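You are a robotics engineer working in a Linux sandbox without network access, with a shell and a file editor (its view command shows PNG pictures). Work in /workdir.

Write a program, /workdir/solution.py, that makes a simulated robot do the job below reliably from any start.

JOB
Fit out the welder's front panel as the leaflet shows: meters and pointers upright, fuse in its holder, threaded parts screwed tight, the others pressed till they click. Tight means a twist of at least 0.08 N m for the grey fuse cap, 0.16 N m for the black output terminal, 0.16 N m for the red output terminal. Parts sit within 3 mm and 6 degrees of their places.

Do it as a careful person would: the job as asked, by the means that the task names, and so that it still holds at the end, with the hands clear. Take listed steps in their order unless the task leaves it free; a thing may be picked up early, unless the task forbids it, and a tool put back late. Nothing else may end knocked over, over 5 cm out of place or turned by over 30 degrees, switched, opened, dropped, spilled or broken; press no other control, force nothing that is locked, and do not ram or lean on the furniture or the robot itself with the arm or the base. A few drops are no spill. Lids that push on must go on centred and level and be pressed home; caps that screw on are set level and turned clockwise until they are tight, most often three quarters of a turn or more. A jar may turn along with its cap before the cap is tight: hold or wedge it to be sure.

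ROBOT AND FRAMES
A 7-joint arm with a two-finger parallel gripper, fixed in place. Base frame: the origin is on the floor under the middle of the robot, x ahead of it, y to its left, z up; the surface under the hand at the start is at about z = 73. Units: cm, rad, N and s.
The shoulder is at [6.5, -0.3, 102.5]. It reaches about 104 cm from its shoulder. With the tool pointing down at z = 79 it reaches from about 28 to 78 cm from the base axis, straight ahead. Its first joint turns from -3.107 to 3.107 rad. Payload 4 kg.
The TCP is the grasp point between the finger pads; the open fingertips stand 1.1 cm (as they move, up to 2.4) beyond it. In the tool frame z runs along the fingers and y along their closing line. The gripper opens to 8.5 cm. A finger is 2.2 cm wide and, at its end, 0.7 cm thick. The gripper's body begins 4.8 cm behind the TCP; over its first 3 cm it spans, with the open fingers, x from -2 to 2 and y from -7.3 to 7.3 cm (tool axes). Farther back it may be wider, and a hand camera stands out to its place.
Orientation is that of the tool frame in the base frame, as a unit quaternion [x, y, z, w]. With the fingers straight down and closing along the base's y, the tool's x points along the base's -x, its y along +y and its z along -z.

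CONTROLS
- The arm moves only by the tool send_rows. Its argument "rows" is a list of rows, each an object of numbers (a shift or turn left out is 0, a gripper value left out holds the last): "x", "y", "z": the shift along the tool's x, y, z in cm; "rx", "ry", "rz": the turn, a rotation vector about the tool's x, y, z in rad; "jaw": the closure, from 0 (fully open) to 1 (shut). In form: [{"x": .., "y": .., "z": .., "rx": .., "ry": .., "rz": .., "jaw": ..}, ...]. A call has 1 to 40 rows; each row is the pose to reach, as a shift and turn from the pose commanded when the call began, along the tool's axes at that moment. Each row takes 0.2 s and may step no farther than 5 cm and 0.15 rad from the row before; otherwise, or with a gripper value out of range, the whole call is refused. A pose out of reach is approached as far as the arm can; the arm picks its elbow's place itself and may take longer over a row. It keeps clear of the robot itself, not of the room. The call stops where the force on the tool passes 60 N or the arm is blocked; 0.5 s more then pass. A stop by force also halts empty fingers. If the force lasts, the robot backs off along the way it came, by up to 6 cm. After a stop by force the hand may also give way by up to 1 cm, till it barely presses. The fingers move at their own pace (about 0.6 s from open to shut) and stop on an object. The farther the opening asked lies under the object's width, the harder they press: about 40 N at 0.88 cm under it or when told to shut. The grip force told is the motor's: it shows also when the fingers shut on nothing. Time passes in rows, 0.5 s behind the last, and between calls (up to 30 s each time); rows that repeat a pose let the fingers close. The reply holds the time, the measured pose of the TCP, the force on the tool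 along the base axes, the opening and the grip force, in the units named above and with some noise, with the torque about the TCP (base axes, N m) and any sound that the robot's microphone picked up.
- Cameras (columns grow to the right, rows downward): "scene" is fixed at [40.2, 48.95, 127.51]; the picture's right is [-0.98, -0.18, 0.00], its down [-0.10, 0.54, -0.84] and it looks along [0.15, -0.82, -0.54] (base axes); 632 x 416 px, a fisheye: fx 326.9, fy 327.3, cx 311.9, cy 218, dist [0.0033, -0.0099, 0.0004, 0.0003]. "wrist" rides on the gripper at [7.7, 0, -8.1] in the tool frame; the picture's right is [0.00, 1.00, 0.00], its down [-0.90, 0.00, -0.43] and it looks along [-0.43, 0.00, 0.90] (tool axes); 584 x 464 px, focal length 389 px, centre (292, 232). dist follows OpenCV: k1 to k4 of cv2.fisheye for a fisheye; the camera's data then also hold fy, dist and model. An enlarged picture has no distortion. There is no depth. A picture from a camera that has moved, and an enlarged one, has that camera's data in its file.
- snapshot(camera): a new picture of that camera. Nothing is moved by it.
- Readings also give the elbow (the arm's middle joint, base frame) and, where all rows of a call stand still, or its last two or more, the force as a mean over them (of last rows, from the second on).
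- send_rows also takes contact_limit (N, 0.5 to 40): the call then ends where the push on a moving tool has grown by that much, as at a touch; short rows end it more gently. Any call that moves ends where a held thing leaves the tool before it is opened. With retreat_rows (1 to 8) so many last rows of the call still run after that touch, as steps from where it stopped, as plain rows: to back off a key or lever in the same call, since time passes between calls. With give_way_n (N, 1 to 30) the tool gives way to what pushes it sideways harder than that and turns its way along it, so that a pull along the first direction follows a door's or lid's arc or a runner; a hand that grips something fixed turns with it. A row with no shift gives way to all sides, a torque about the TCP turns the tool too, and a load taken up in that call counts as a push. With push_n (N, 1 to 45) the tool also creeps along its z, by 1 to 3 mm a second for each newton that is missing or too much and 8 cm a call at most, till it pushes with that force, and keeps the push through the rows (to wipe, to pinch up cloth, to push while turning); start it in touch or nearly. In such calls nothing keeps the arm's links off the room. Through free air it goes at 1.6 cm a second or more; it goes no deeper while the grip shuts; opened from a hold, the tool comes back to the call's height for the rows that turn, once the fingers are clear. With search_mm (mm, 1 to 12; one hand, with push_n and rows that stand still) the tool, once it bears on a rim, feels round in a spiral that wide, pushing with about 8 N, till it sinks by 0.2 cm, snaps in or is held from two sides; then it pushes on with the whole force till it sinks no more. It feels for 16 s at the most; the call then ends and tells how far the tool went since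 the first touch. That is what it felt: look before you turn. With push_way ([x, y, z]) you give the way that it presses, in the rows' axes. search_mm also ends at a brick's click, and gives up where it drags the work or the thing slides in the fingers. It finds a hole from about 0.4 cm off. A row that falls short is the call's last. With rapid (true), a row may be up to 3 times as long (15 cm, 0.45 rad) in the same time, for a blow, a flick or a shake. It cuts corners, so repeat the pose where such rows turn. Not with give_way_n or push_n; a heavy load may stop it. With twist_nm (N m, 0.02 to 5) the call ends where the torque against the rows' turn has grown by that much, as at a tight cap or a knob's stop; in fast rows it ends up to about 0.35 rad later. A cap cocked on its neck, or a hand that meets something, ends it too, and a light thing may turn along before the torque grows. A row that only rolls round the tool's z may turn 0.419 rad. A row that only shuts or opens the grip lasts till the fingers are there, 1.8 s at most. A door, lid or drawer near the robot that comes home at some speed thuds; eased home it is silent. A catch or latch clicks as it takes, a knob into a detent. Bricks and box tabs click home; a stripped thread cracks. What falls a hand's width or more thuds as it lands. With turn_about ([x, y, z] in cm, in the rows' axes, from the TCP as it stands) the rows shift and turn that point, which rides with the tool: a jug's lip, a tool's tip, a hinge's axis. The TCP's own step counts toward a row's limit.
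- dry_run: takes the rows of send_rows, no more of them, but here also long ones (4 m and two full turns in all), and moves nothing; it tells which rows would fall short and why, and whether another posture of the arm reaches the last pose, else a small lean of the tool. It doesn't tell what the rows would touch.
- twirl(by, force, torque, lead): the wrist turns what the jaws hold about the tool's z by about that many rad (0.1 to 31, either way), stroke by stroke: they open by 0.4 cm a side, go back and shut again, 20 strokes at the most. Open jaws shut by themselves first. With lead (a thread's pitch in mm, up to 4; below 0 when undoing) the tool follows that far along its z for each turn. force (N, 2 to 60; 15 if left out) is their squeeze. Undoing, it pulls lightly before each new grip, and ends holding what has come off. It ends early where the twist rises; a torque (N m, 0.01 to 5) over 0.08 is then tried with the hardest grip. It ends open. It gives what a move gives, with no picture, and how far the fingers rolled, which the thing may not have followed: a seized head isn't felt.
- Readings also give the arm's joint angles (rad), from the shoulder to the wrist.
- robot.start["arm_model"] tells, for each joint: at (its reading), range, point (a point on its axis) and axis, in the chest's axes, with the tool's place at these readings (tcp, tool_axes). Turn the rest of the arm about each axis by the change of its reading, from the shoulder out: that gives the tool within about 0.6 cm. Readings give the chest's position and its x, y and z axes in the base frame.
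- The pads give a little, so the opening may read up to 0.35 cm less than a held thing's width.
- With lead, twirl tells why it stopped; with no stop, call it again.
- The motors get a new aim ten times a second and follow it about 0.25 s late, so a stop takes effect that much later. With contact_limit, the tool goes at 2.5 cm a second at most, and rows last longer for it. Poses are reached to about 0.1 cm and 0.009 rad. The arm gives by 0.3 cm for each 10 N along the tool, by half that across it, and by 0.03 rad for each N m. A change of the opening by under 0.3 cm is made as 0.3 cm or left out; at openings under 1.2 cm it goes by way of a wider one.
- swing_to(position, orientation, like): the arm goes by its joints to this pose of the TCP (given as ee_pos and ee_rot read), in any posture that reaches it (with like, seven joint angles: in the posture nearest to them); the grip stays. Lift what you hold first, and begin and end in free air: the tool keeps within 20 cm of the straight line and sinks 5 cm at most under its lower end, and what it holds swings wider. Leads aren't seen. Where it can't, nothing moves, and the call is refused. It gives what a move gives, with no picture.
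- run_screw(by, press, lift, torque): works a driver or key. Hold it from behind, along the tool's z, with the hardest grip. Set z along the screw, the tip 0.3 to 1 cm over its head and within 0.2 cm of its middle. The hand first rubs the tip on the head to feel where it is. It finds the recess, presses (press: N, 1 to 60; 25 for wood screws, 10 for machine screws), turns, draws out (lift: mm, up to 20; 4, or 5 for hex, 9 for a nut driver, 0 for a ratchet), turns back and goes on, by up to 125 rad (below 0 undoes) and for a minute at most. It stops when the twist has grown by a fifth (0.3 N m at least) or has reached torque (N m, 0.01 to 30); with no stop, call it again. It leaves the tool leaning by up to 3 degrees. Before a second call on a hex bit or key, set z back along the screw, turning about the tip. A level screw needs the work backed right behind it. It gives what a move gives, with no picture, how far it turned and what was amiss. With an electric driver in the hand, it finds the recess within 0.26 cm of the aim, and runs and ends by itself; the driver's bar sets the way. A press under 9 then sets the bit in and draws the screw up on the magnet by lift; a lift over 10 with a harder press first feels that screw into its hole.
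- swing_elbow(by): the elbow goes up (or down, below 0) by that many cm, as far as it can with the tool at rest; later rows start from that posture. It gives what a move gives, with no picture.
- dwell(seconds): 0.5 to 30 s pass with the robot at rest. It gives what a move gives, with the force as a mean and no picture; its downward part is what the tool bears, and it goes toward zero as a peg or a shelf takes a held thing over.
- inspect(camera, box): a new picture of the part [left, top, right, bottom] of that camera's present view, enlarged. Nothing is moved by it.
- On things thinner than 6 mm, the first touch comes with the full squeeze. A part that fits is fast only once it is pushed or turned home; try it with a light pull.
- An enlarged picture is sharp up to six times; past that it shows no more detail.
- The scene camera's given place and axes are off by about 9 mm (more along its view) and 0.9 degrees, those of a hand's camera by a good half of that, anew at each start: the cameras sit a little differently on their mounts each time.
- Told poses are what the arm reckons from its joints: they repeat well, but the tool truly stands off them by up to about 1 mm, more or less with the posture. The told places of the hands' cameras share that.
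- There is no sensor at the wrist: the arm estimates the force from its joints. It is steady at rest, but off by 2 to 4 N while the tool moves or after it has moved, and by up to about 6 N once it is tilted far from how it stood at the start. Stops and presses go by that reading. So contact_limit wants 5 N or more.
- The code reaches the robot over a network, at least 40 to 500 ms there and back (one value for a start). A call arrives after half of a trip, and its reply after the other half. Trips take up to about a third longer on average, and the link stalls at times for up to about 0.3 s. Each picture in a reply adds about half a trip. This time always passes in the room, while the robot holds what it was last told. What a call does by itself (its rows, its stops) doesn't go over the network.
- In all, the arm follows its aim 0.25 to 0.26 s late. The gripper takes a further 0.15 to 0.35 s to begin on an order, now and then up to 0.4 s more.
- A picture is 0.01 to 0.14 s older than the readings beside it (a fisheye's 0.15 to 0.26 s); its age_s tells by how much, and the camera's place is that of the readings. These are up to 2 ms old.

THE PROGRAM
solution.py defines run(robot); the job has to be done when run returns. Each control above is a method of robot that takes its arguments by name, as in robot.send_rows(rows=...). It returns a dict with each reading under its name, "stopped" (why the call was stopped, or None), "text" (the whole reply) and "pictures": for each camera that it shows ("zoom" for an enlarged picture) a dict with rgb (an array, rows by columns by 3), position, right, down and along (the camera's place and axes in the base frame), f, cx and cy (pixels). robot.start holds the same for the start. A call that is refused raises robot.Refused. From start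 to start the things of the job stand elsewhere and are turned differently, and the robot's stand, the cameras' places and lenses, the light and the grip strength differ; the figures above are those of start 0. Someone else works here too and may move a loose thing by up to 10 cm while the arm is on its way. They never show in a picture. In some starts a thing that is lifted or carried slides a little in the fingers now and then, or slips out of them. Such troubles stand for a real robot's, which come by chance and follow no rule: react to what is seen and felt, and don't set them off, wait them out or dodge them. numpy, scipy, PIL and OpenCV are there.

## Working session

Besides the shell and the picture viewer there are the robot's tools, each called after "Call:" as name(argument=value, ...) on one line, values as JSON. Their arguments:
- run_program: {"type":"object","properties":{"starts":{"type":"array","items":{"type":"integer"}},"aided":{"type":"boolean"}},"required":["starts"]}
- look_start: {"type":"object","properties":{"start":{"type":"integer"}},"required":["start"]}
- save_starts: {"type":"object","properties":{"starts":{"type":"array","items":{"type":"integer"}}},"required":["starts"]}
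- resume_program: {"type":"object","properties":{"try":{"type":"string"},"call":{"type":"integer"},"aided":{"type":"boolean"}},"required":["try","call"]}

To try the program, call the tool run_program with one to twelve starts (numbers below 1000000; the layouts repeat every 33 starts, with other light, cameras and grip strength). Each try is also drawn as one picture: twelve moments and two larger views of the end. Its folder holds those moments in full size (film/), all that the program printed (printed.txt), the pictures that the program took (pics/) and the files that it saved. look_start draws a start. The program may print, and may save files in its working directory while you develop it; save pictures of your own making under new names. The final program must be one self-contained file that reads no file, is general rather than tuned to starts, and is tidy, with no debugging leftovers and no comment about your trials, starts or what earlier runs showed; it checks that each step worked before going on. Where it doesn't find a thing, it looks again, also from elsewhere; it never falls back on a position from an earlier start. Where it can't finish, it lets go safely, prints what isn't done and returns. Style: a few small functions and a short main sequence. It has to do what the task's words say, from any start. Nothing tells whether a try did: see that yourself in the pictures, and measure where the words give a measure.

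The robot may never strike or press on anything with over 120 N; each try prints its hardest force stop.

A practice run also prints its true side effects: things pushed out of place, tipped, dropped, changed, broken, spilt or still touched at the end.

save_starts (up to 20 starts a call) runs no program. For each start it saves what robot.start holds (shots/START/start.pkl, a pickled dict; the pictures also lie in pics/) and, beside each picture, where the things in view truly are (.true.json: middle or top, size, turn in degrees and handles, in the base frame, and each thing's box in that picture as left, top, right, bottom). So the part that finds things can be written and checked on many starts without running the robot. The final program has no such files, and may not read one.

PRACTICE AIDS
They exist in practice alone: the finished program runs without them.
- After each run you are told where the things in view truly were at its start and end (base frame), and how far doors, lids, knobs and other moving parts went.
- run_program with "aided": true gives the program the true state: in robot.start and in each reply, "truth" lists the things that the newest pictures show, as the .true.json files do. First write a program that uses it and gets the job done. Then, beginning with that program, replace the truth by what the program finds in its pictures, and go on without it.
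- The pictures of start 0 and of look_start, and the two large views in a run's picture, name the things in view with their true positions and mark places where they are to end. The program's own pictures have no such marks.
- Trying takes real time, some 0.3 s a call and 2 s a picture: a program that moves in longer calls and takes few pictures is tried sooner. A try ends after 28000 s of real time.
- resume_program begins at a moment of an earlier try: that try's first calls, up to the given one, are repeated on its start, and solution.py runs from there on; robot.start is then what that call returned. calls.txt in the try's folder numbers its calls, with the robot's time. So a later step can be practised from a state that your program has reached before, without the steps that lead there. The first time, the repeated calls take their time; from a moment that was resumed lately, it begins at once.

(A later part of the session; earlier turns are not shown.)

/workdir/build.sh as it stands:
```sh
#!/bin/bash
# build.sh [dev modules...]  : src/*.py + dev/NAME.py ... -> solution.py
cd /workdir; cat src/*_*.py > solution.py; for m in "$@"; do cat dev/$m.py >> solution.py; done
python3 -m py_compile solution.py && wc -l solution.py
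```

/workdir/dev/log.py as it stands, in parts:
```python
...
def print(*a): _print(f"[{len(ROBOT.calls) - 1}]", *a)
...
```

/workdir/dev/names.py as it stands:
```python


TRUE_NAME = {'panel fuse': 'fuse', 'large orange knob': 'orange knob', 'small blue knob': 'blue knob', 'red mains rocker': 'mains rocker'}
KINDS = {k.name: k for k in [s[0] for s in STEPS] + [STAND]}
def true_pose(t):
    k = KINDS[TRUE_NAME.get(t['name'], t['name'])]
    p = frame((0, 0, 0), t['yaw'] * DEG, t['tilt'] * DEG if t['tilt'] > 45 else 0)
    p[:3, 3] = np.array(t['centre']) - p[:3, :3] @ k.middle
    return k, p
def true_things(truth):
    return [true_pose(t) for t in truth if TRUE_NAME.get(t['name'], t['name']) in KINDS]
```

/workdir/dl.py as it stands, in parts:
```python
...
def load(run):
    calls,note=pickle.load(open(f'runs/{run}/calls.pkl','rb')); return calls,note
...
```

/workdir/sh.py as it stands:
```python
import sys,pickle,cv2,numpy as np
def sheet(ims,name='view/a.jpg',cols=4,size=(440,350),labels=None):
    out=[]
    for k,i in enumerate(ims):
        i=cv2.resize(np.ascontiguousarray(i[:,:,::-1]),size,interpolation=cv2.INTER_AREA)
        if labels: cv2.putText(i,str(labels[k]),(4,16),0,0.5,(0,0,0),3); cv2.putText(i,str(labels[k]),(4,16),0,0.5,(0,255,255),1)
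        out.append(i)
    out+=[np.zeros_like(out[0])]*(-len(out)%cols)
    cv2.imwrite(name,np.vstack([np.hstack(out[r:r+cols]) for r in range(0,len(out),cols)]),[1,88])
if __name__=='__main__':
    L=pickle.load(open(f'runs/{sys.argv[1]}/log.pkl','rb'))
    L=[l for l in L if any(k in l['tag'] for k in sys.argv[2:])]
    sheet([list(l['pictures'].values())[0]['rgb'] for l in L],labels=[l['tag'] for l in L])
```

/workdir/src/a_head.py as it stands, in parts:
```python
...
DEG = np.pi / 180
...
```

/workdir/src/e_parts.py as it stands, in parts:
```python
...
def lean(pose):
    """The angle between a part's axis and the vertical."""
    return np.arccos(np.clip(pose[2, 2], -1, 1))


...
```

View /workdir/view/a.jpg

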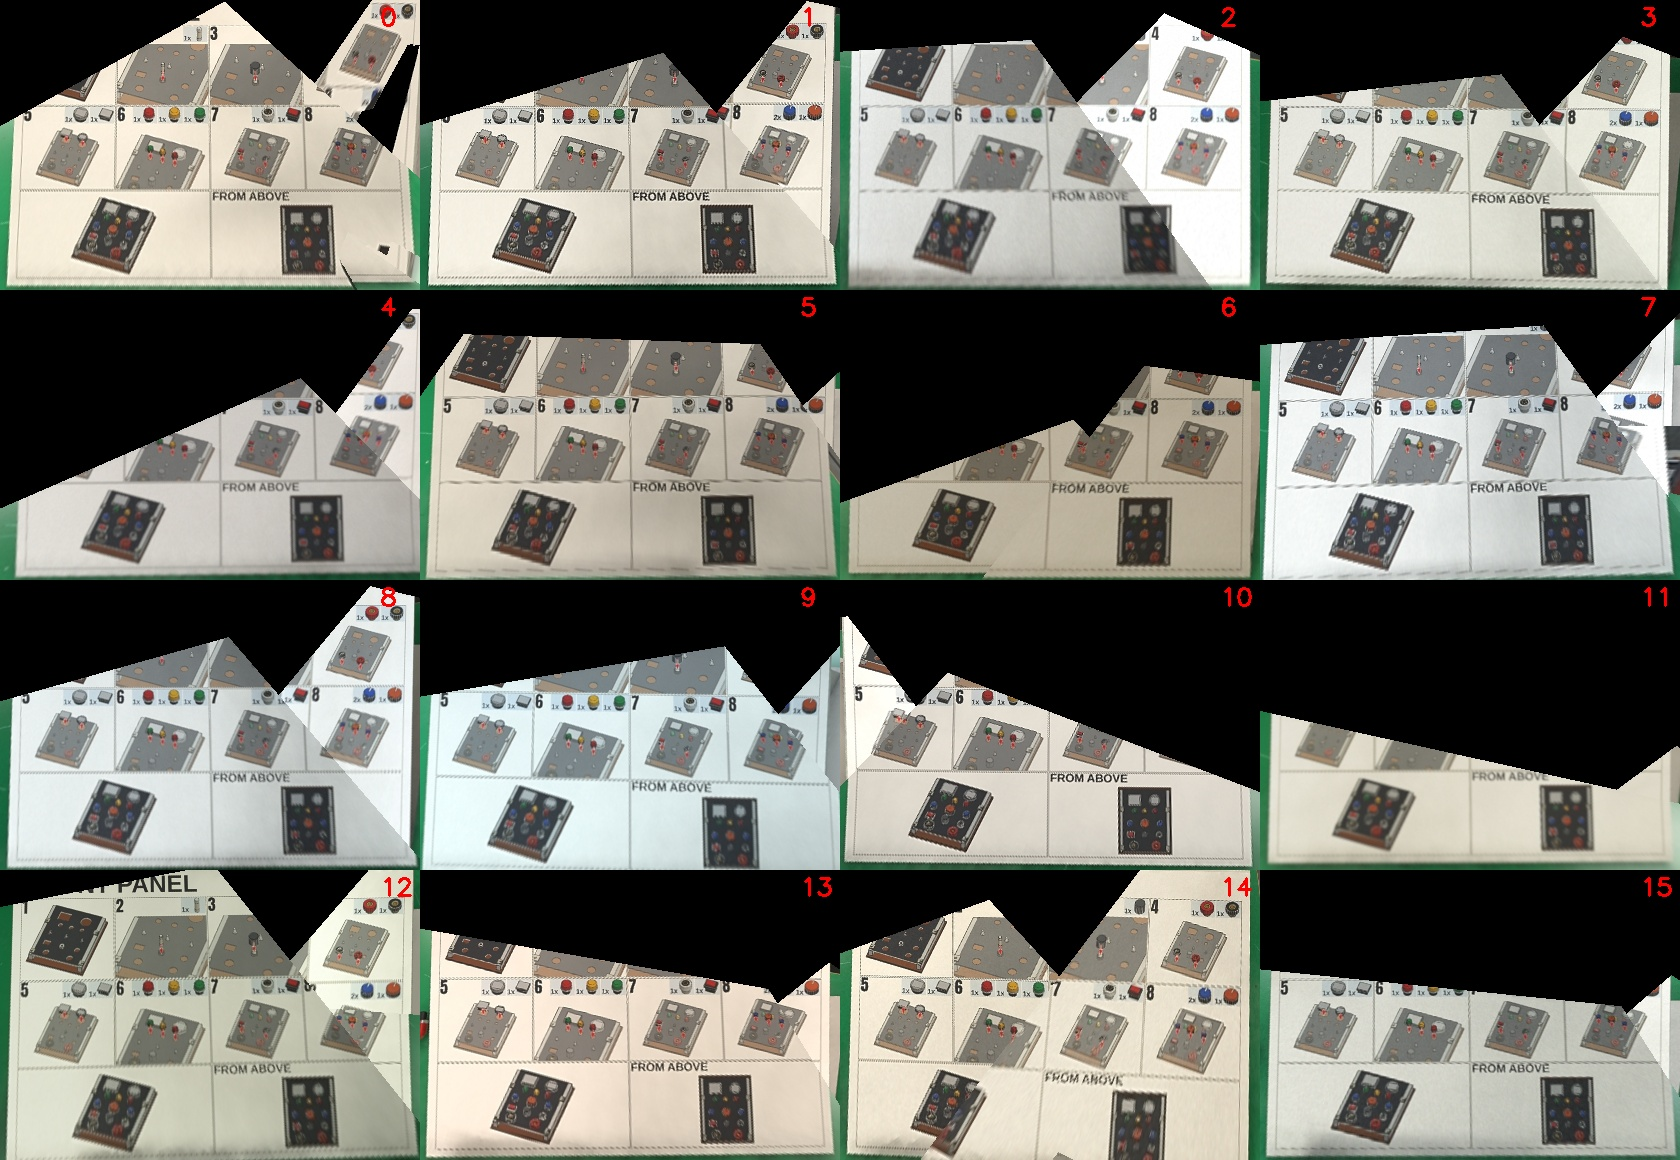

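View /workdir/view/b.jpg

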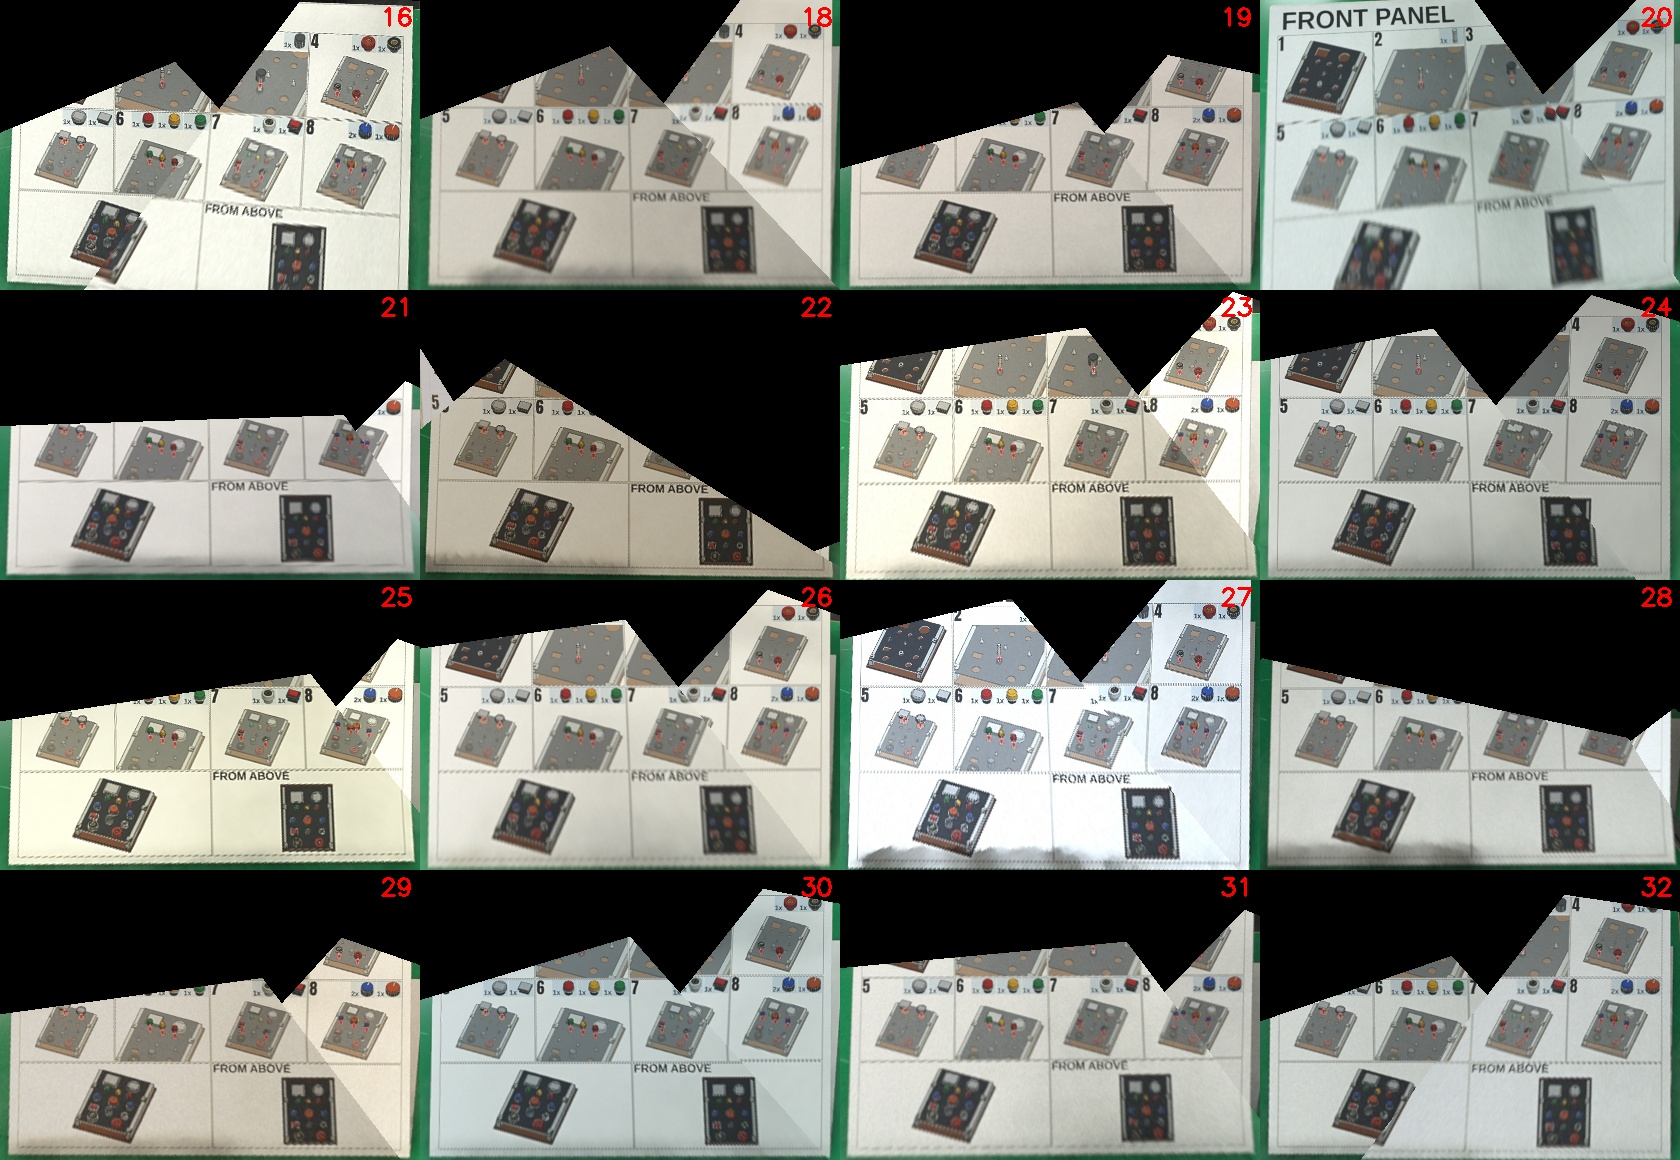

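```bash
cd /workdir && ./build.sh log names drop
```

```text
1538 solution.py
```

Call:
run_program(starts=[24,13,17,5], aided=true)

```text
start 24: the program ran to its end; ended at 2087 s after 915 calls; force stops 0; side effects: none; picture: runs/027_start24/film.png
truly, at the start (base frame, cm): panel fuse middle [17.4, 53.9, 74.9], turned -107.0 degrees; square ammeter middle [26.3, 62.3, 74.5], turned 84.0 degrees; round voltmeter middle [55.7, 36.4, 74.5], turned -3.0 degrees; green pilot light middle [51.7, 43.1, 74.1], turned 1.0 degrees; yellow pilot light middle [26.6, 76.2, 74.1], turned 122.0 degrees; red pilot light middle [16.9, 62.9, 74.1], turned 31.0 degrees; large orange knob middle [43.6, 14.2, 74.0], turned -86.0 degrees; small blue knob middle [61.9, 32.8, 74.0], turned 177.0 degrees; small blue knob middle [35.8, 21.3, 74.0], turned -58.0 degrees; red mains rocker middle [4.9, 66.1, 74.5], turned -118.0 degrees; remote receptacle middle [14.9, 76.6, 74.3], turned -82.0 degrees; grey fuse cap middle [26.1, 24.1, 74.3], turned 103.0 degrees; black output terminal middle [35.4, 69.9, 74.6], turned 30.0 degrees; red output terminal middle [48.8, 27.7, 74.6], turned 100.0 degrees; fuse stand middle [10.2, 49.1, 73.8], turned -45.0 degrees
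truly, at the end (base frame, cm): square ammeter middle [37.2, 54.3, 76.7], turned -45.0 degrees; round voltmeter middle [43.7, 47.8, 76.7], turned -44.0 degrees; green pilot light middle [33.8, 50.9, 77.2], turned -124.0 degrees; yellow pilot light middle [37.0, 47.7, 77.2], turned 79.0 degrees; red pilot light middle [40.3, 44.4, 77.2], turned -92.0 degrees; large orange knob middle [33.1, 43.7, 78.2], turned -46.0 degrees; small blue knob middle [37.9, 38.9, 78.2], turned -45.0 degrees; small blue knob middle [28.3, 48.5, 78.2], turned -46.0 degrees; red mains rocker middle [25.0, 44.7, 76.9], turned -45.0 degrees; remote receptacle middle [34.1, 35.7, 76.9], turned 48.0 degrees; grey fuse cap middle [29.4, 40.0, 78.3], turned 87.0 degrees; black output terminal middle [22.5, 40.2, 77.0], turned 143.0 degrees; red output terminal middle [29.6, 33.2, 77.0], turned -149.0 degrees; panel leaflet middle [62.1, 57.5, 86.3], turned -42.0 degrees; fuse stand middle [10.2, 49.1, 73.8], turned -45.0 degrees
[48] DROPPED fuse [([1.1, 56.9, 73.5], 90)]
[48] fuse: it slipped out of the fingers
[95] DROPPED grey fuse cap []
[95] grey fuse cap: it slipped out of the fingers
[159] DROPPED black output terminal []
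[159] black output terminal: it slipped out of the fingers
[209] DROPPED red output terminal []
[209] red output terminal: it slipped out of the fingers
[258] DROPPED square ammeter []
[258] square ammeter: it slipped out of the fingers
[306] DROPPED round voltmeter []
[306] round voltmeter: it slipped out of the fingers
[409] DROPPED green pilot light []
[409] green pilot light: it slipped out of the fingers
[488] DROPPED yellow pilot light []
[488] yellow pilot light: it slipped out of the fingers
[594] DROPPED red pilot light []
[594] red pilot light: it slipped out of the fingers
[668] DROPPED remote receptacle []
[668] remote receptacle: it slipped out of the fingers
[678] remote receptacle: it does not show between the fingers
[736] DROPPED mains rocker []
[736] mains rocker: it slipped out of the fingers
[797] DROPPED blue knob []
[797] blue knob: it slipped out of the fingers
[860] DROPPED orange knob []
[860] orange knob: it slipped out of the fingers
[893] DROPPED blue knob []
[893] blue knob: it slipped out of the fingers
[915] real 1099 cpu 267

start 13: the program ran to its end; ended at 2459 s after 916 calls; force stops 0; side effects: panel force on the floor; picture: runs/027_start13/film.png
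truly, at the start (base frame, cm): panel fuse middle [43.5, 15.7, 74.9], turned -127.0 degrees; square ammeter middle [81.7, 33.8, 74.5], turned 3.0 degrees; round voltmeter middle [60.0, -16.5, 74.5], turned -93.0 degrees; yellow pilot light middle [70.8, 16.3, 74.1], turned 130.0 degrees; red pilot light middle [86.5, 23.9, 74.1], turned -152.0 degrees; large orange knob middle [70.6, -26.5, 74.0], turned 2.0 degrees; small blue knob middle [40.0, 5.7, 74.0], turned -173.0 degrees; red mains rocker middle [55.1, 37.0, 74.5], turned 138.0 degrees; remote receptacle middle [56.1, 30.1, 74.3], turned -112.0 degrees; grey fuse cap middle [58.8, -23.9, 74.3], turned -169.0 degrees; black output terminal middle [72.6, 28.8, 74.6], turned 35.0 degrees; red output terminal middle [42.9, -16.8, 74.6], turned -147.0 degrees; fuse stand middle [47.0, 22.5, 73.8], turned -90.0 degrees
truly, at the end (base frame, cm): square ammeter middle [69.7, 7.1, 76.7], turned -90.0 degrees; round voltmeter middle [69.7, -2.1, 76.7], turned -90.0 degrees; green pilot light middle [64.9, 7.1, 77.2], turned -147.0 degrees; yellow pilot light middle [64.9, 2.5, 77.2], turned -100.0 degrees; red pilot light middle [64.9, -2.1, 77.2], turned -174.0 degrees; large orange knob middle [59.3, 2.5, 78.2], turned -90.0 degrees; small blue knob middle [70.3, -10.9, 74.0], turned -58.0 degrees; red mains rocker middle [54.3, 8.9, 76.9], turned -90.0 degrees; remote receptacle middle [54.3, -3.9, 76.9], turned -18.0 degrees; grey fuse cap middle [54.1, 2.5, 78.3], turned -146.0 degrees; black output terminal middle [49.4, 7.5, 77.0], turned 79.0 degrees; red output terminal middle [49.4, -2.5, 77.0], turned 55.0 degrees; fuse stand middle [47.0, 22.5, 73.8], turned -90.0 degrees; panel leaflet middle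 [91.5, -2.3, 86.3], turned -77.0 degrees
truly, parts that move: meter welder power switch turns from 0 (shut) to 60 (open) degrees: -0 at the start, -0 to -0 on the way, -0 at the end; three-phase welder power switch turns from 0 (shut) to 60 (open) degrees: -0 at the start, -0 to -0 on the way, -0 at the end
[46] DROPPED fuse [([48.2, 32.7, 73.5], 90)]
[46] fuse: it slipped out of the fingers
[92] DROPPED grey fuse cap [([48.3, 36.5, 74.3], 0)]
[92] grey fuse cap: it slipped out of the fingers
[143] DROPPED black output terminal [([48.5, 32.7, 74.6], 180)]
[143] black output terminal: it slipped out of the fingers
[208] DROPPED red output terminal [([44.8, 39.9, 74.6], 0)]
[208] red output terminal: it slipped out of the fingers
[259] DROPPED square ammeter [([44.2, 43.7, 74.5], 0)]
[259] square ammeter: it slipped out of the fingers
[269] square ammeter: it does not show between the fingers
[303] DROPPED round voltmeter [([64.5, -12.1, 74.5], 0)]
[303] round voltmeter: it slipped out of the fingers
[352] DROPPED green pilot light [([55.5, -19.8, 74.1], 96)]
[352] green pilot light: it slipped out of the fingers
[417] DROPPED yellow pilot light [([47.6, 34.4, 74.4], 0)]
[417] yellow pilot light: it slipped out of the fingers
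[465] red pilot light: it slipped out of the fingers
[496] DROPPED red pilot light [([51.3, 35.3, 74.4], 180)]
[496] red pilot light: it slipped out of the fingers
[559] DROPPED remote receptacle [([61.7, 22.5, 74.3], 180)]
[559] remote receptacle: it slipped out of the fingers
[635] DROPPED mains rocker [([43.6, 26.8, 74.2], 77)]
[635] mains rocker: it slipped out of the fingers
[683] DROPPED blue knob [([78.7, -140.6, 1.2], 90), ([40.0, 5.7, 74.0], 0)]
[683] blue knob: it slipped out of the fingers
[715] blue knob: it does not show between the fingers
[727] blue knob: the jaws did not close on it
[799] GAVE UP the blue knob is nowhere to be seen
[811] DROPPED orange knob [([61.0, -14.8, 74.0], 0)]
[811] orange knob: it slipped out of the fingers
[845] DROPPED blue knob [([70.3, -10.9, 74.0], 180)]
[845] blue knob: it slipped out of the fingers
[916] GAVE UP the blue knob is nowhere to be seen
[916] real 1530 cpu 625

start 17: the program ran to its end; ended at 2609 s after 1064 calls; force stops 0; side effects: panel green on the floor; panel fuse cap on the floor; picture: runs/027_start17/film.png
truly, at the start (base frame, cm): panel fuse middle [49.3, 40.1, 74.9], turned -121.0 degrees; square ammeter middle [66.7, 47.9, 74.5], turned -179.0 degrees; round voltmeter middle [50.9, 5.5, 74.5], turned -76.0 degrees; green pilot light middle [64.9, -1.1, 74.1], turned 106.0 degrees; yellow pilot light middle [57.7, 52.9, 74.1], turned -64.0 degrees; red pilot light middle [71.7, 43.1, 74.1], turned 78.0 degrees; large orange knob middle [62.3, 6.1, 74.0], turned -150.0 degrees; small blue knob middle [49.4, -1.4, 74.0], turned -60.0 degrees; small blue knob middle [60.3, 13.3, 74.0], turned 178.0 degrees; red mains rocker middle [37.4, 36.6, 74.5], turned -163.0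 degrees; remote receptacle middle [55.5, 45.0, 74.3], turned 132.0 degrees; grey fuse cap middle [71.5, 11.4, 74.3], turned 52.0 degrees; black output terminal middle [36.2, 28.6, 74.6], turned 180.0 degrees; red output terminal middle [42.0, 5.1, 74.6], turned 6.0 degrees; fuse stand middle [42.0, 47.5, 73.8], turned -90.0 degrees
truly, at the end (base frame, cm): 
[46] DROPPED fuse [([57.6, 0.6, 73.5], 90)]
[46] fuse: it slipped out of the fingers
[92] DROPPED grey fuse cap []
[92] grey fuse cap: it slipped out of the fingers
[297] GAVE UP the grey fuse cap is nowhere to be seen
[308] DROPPED black output terminal []
[308] black output terminal: it slipped out of the fingers
[359] DROPPED red output terminal []
[359] red output terminal: it slipped out of the fingers
[436] DROPPED square ammeter []
[436] square ammeter: it slipped out of the fingers
[450] square ammeter: it sits badly in the fingers
[488] DROPPED round voltmeter []
[488] round voltmeter: it slipped out of the fingers
[569] DROPPED remote receptacle []
[569] green pilot light: it slipped out of the fingers
[639] GAVE UP the green pilot light is nowhere to be seen
[665] DROPPED yellow pilot light []
[665] yellow pilot light: it slipped out of the fingers
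[743] DROPPED red pilot light []
[743] red pilot light: it slipped out of the fingers
[851] DROPPED mains rocker []
[851] mains rocker: it slipped out of the fingers
[899] DROPPED blue knob []
[899] blue knob: it slipped out of the fingers
[975] DROPPED orange knob []
[975] orange knob: it slipped out of the fingers
[1042] DROPPED blue knob []
[1042] blue knob: it slipped out of the fingers
[1064] real 1557 cpu 603

start 5: the program ran to its end; ended at 2442 s after 906 calls; force stops 0; side effects: panel current on the floor; picture: runs/027_start5/film.png
truly, at the start (base frame, cm): panel fuse middle [38.1, 42.9, 74.9], turned 46.0 degrees; square ammeter middle [20.2, 56.2, 74.5], turned -4.0 degrees; round voltmeter middle [69.1, 22.9, 74.5], turned 77.0 degrees; green pilot light middle [73.9, 12.2, 74.1], turned 179.0 degrees; yellow pilot light middle [29.5, 39.1, 74.1], turned -17.0 degrees; red pilot light middle [32.6, 22.0, 74.1], turned 158.0 degrees; large orange knob middle [53.1, 12.6, 74.0], turned -118.0 degrees; small blue knob middle [37.8, 14.2, 74.0], turned -93.0 degrees; small blue knob middle [66.8, 13.8, 74.0], turned 150.0 degrees; red mains rocker middle [24.3, 45.2, 74.5], turned 122.0 degrees; remote receptacle middle [20.4, 42.3, 74.3], turned -141.0 degrees; grey fuse cap middle [60.5, 17.2, 74.3], turned -109.0 degrees; black output terminal middle [42.5, 63.1, 74.6], turned -79.0 degrees; red output terminal middle [58.7, 7.8, 74.6], turned -83.0 degrees; fuse stand middle [24.4, 35.0, 73.8], turned -45.0 degrees
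truly, at the end (base frame, cm): square ammeter middle [51.3, 40.2, 76.7], turned -45.0 degrees; round voltmeter middle [57.8, 33.7, 76.7], turned -44.0 degrees; green pilot light middle [47.9, 36.8, 77.2], turned 124.0 degrees; yellow pilot light middle [51.2, 33.5, 77.2], turned -19.0 degrees; red pilot light middle [54.4, 30.3, 77.2], turned -154.0 degrees; large orange knob middle [69.0, -2.5, 1.0], turned -131.0 degrees; small blue knob middle [52.0, 24.7, 78.2], turned -47.0 degrees; small blue knob middle [42.4, 34.4, 78.2], turned -46.0 degrees; red mains rocker middle [39.2, 30.5, 76.9], turned -45.0 degrees; remote receptacle middle [48.2, 21.5, 76.9], turned -174.0 degrees; grey fuse cap middle [43.6, 25.9, 78.3], turned 85.0 degrees; black output terminal middle [36.7, 26.1, 77.0], turned 78.0 degrees; red output terminal middle [43.8, 19.0, 77.0], turned -74.0 degrees; panel leaflet middle [72.6, 45.2, 86.3], turned -51.0 degrees; fuse stand middle [24.4, 35.0, 73.8], turned -45.0 degrees
[46] DROPPED fuse [([35.7, 45.4, 73.5], 90)]
[46] fuse: it slipped out of the fingers
[56] fuse: it does not show between the fingers
[103] DROPPED grey fuse cap []
[103] grey fuse cap: it slipped out of the fingers
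[113] grey fuse cap: it does not show between the fingers
[187] DROPPED black output terminal []
[187] black output terminal: it slipped out of the fingers
[224] DROPPED red output terminal []
[224] red output terminal: it slipped out of the fingers
[273] square ammeter: it slipped out of the fingers
[319] DROPPED round voltmeter []
[319] round voltmeter: it slipped out of the fingers
[404] DROPPED green pilot light []
[404] green pilot light: it slipped out of the fingers
[481] DROPPED yellow pilot light []
[481] yellow pilot light: it slipped out of the fingers
[561] DROPPED red pilot light []
[561] red pilot light: it slipped out of the fingers
[624] DROPPED remote receptacle []
[624] remote receptacle: it slipped out of the fingers
[674] DROPPED mains rocker []
[674] mains rocker: it slipped out of the fingers
[684] mains rocker: it does not show between the fingers
[743] DROPPED blue knob []
[743] blue knob: it slipped out of the fingers
[804] DROPPED orange knob []
[804] orange knob: it slipped out of the fingers
[873] GAVE UP the orange knob is nowhere to be seen
[884] DROPPED blue knob []
[884] blue knob: it slipped out of the fingers
[906] real 1382 cpu 474
```

```bash
cd /workdir && export OMP_NUM_THREADS=1 && python3 - <<'E'
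from dl import *
calls,note=load('027_start13')
for m in note:
    if m[0]=='update' and m[1]>840 and m[1]<880:
        print(m[1],[(n,None if p is None else np.round(p[:3,3],1).tolist(),None if p is None else round(lean(p)/DEG),round(float(q),2)) for n,p,f,q in m[2] if n=='blue knob'])
for m in note:
    if m[0]=='update' and m[1]>683 and m[1]<740:
        print(m[1],[(n,None if p is None else np.round(p[:3,3],1).tolist(),None if p is None else round(lean(p)/DEG),round(float(q),2)) for n,p,f,q in m[2] if n=='blue knob'])
E
./build.sh log
```

```text
850 [('blue knob', [70.3, -11.0, 75.0], 180, 0.63), ('blue knob', None, None, 0.81)]
852 [('blue knob', [70.3, -10.9, 75.0], 180, 0.69), ('blue knob', None, None, 0.81)]
854 [('blue knob', [70.3, -10.9, 75.0], 180, 0.69), ('blue knob', None, None, 0.81)]
856 [('blue knob', [70.3, -10.9, 75.0], 180, 0.69), ('blue knob', None, None, 0.81)]
858 [('blue knob', [70.3, -10.9, 75.0], 180, 0.69), ('blue knob', None, None, 0.81)]
860 [('blue knob', [70.3, -10.9, 75.0], 180, 0.69), ('blue knob', None, None, 0.81)]
862 [('blue knob', [70.3, -10.9, 75.0], 180, 0.69), ('blue knob', None, None, 0.81)]
864 [('blue knob', [70.3, -10.9, 75.0], 180, 0.69), ('blue knob', None, None, 0.81)]
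866 [('blue knob', [70.3, -10.9, 75.0], 180, 0.69), ('blue knob', None, None, 0.81)]
868 [('blue knob', [70.3, -10.9, 75.0], 180, 0.66), ('blue knob', None, None, 0.81)]
870 [('blue knob', [70.2, -10.9, 75.0], 180, 0.63), ('blue knob', None, None, 0.81)]
873 [('blue knob', [70.4, -11.0, 75.0], 180, 0.6), ('blue knob', None, None, 0.81)]
876 [('blue knob', [70.3, -10.8, 75.0], 180, 0.57), ('blue knob', None, None, 0.81)]
878 [('blue knob', [70.3, -10.8, 75.0], 180, 0.57), ('blue knob', None, None, 0.81)]
688 [('blue knob', None, None, 0.82), ('blue knob', [39.9, 5.7, 73.0], 0, 0.8)]
690 [('blue knob', None, None, 0.82), ('blue knob', [39.9, 5.7, 73.0], 0, 0.8)]
692 [('blue knob', None, None, 0.82), ('blue knob', [39.9, 5.7, 73.0], 0, 0.8)]
694 [('blue knob', None, None, 0.82), ('blue knob', [39.9, 5.7, 73.0], 0, 0.8)]
696 [('blue knob', None, None, 0.82), ('blue knob', [39.9, 5.7, 73.0], 0, 0.8)]
698 [('blue knob', None, None, 0.82), ('blue knob', [39.9, 5.7, 73.0], 0, 0.8)]
700 [('blue knob', None, None, 0.82), ('blue knob', [39.9, 5.7, 73.0], 0, 0.8)]
702 [('blue knob', None, None, 0.82), ('blue knob', [39.9, 5.7, 73.0], 0, 0.8)]
704 [('blue knob', None, None, 0.82), ('blue knob', [39.9, 5.7, 73.0], 0, 0.86)]
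706 [('blue knob', None, None, 0.82), ('blue knob', [39.9, 5.7, 73.0], 0, 0.86)]
708 [('blue knob', None, None, 0.82), ('blue knob', [39.9, 5.7, 73.0], 0, 0.86)]
710 [('blue knob', None, None, 0.82), ('blue knob', [40.0, 5.7, 73.0], 0, 0.83)]
712 [('blue knob', [54.4, 1.3, 79.0], 180, 0.35), ('blue knob', [39.9, 5.7, 73.0], 0, 0.8)]
721 [('blue knob', [54.4, 1.3, 79.0], 180, 0.35), ('blue knob', [39.9, 5.7, 73.0], 0, 0.79)]
733 [('blue knob', None, None, 0.35), ('blue knob', [39.9, 5.7, 73.0], 0, 0.84)]
735 [('blue knob', None, None, 0.35), ('blue knob', [39.9, 5.7, 73.0], 0, 0.84)]
737 [('blue knob', None, None, 0.35), ('blue knob', [39.9, 5.7, 73.0], 0, 0.84)]
739 [('blue knob', None, None, 0.35), ('blue knob', [39.9, 5.7, 73.0], 0, 0.84)]
1503 solution.py
```

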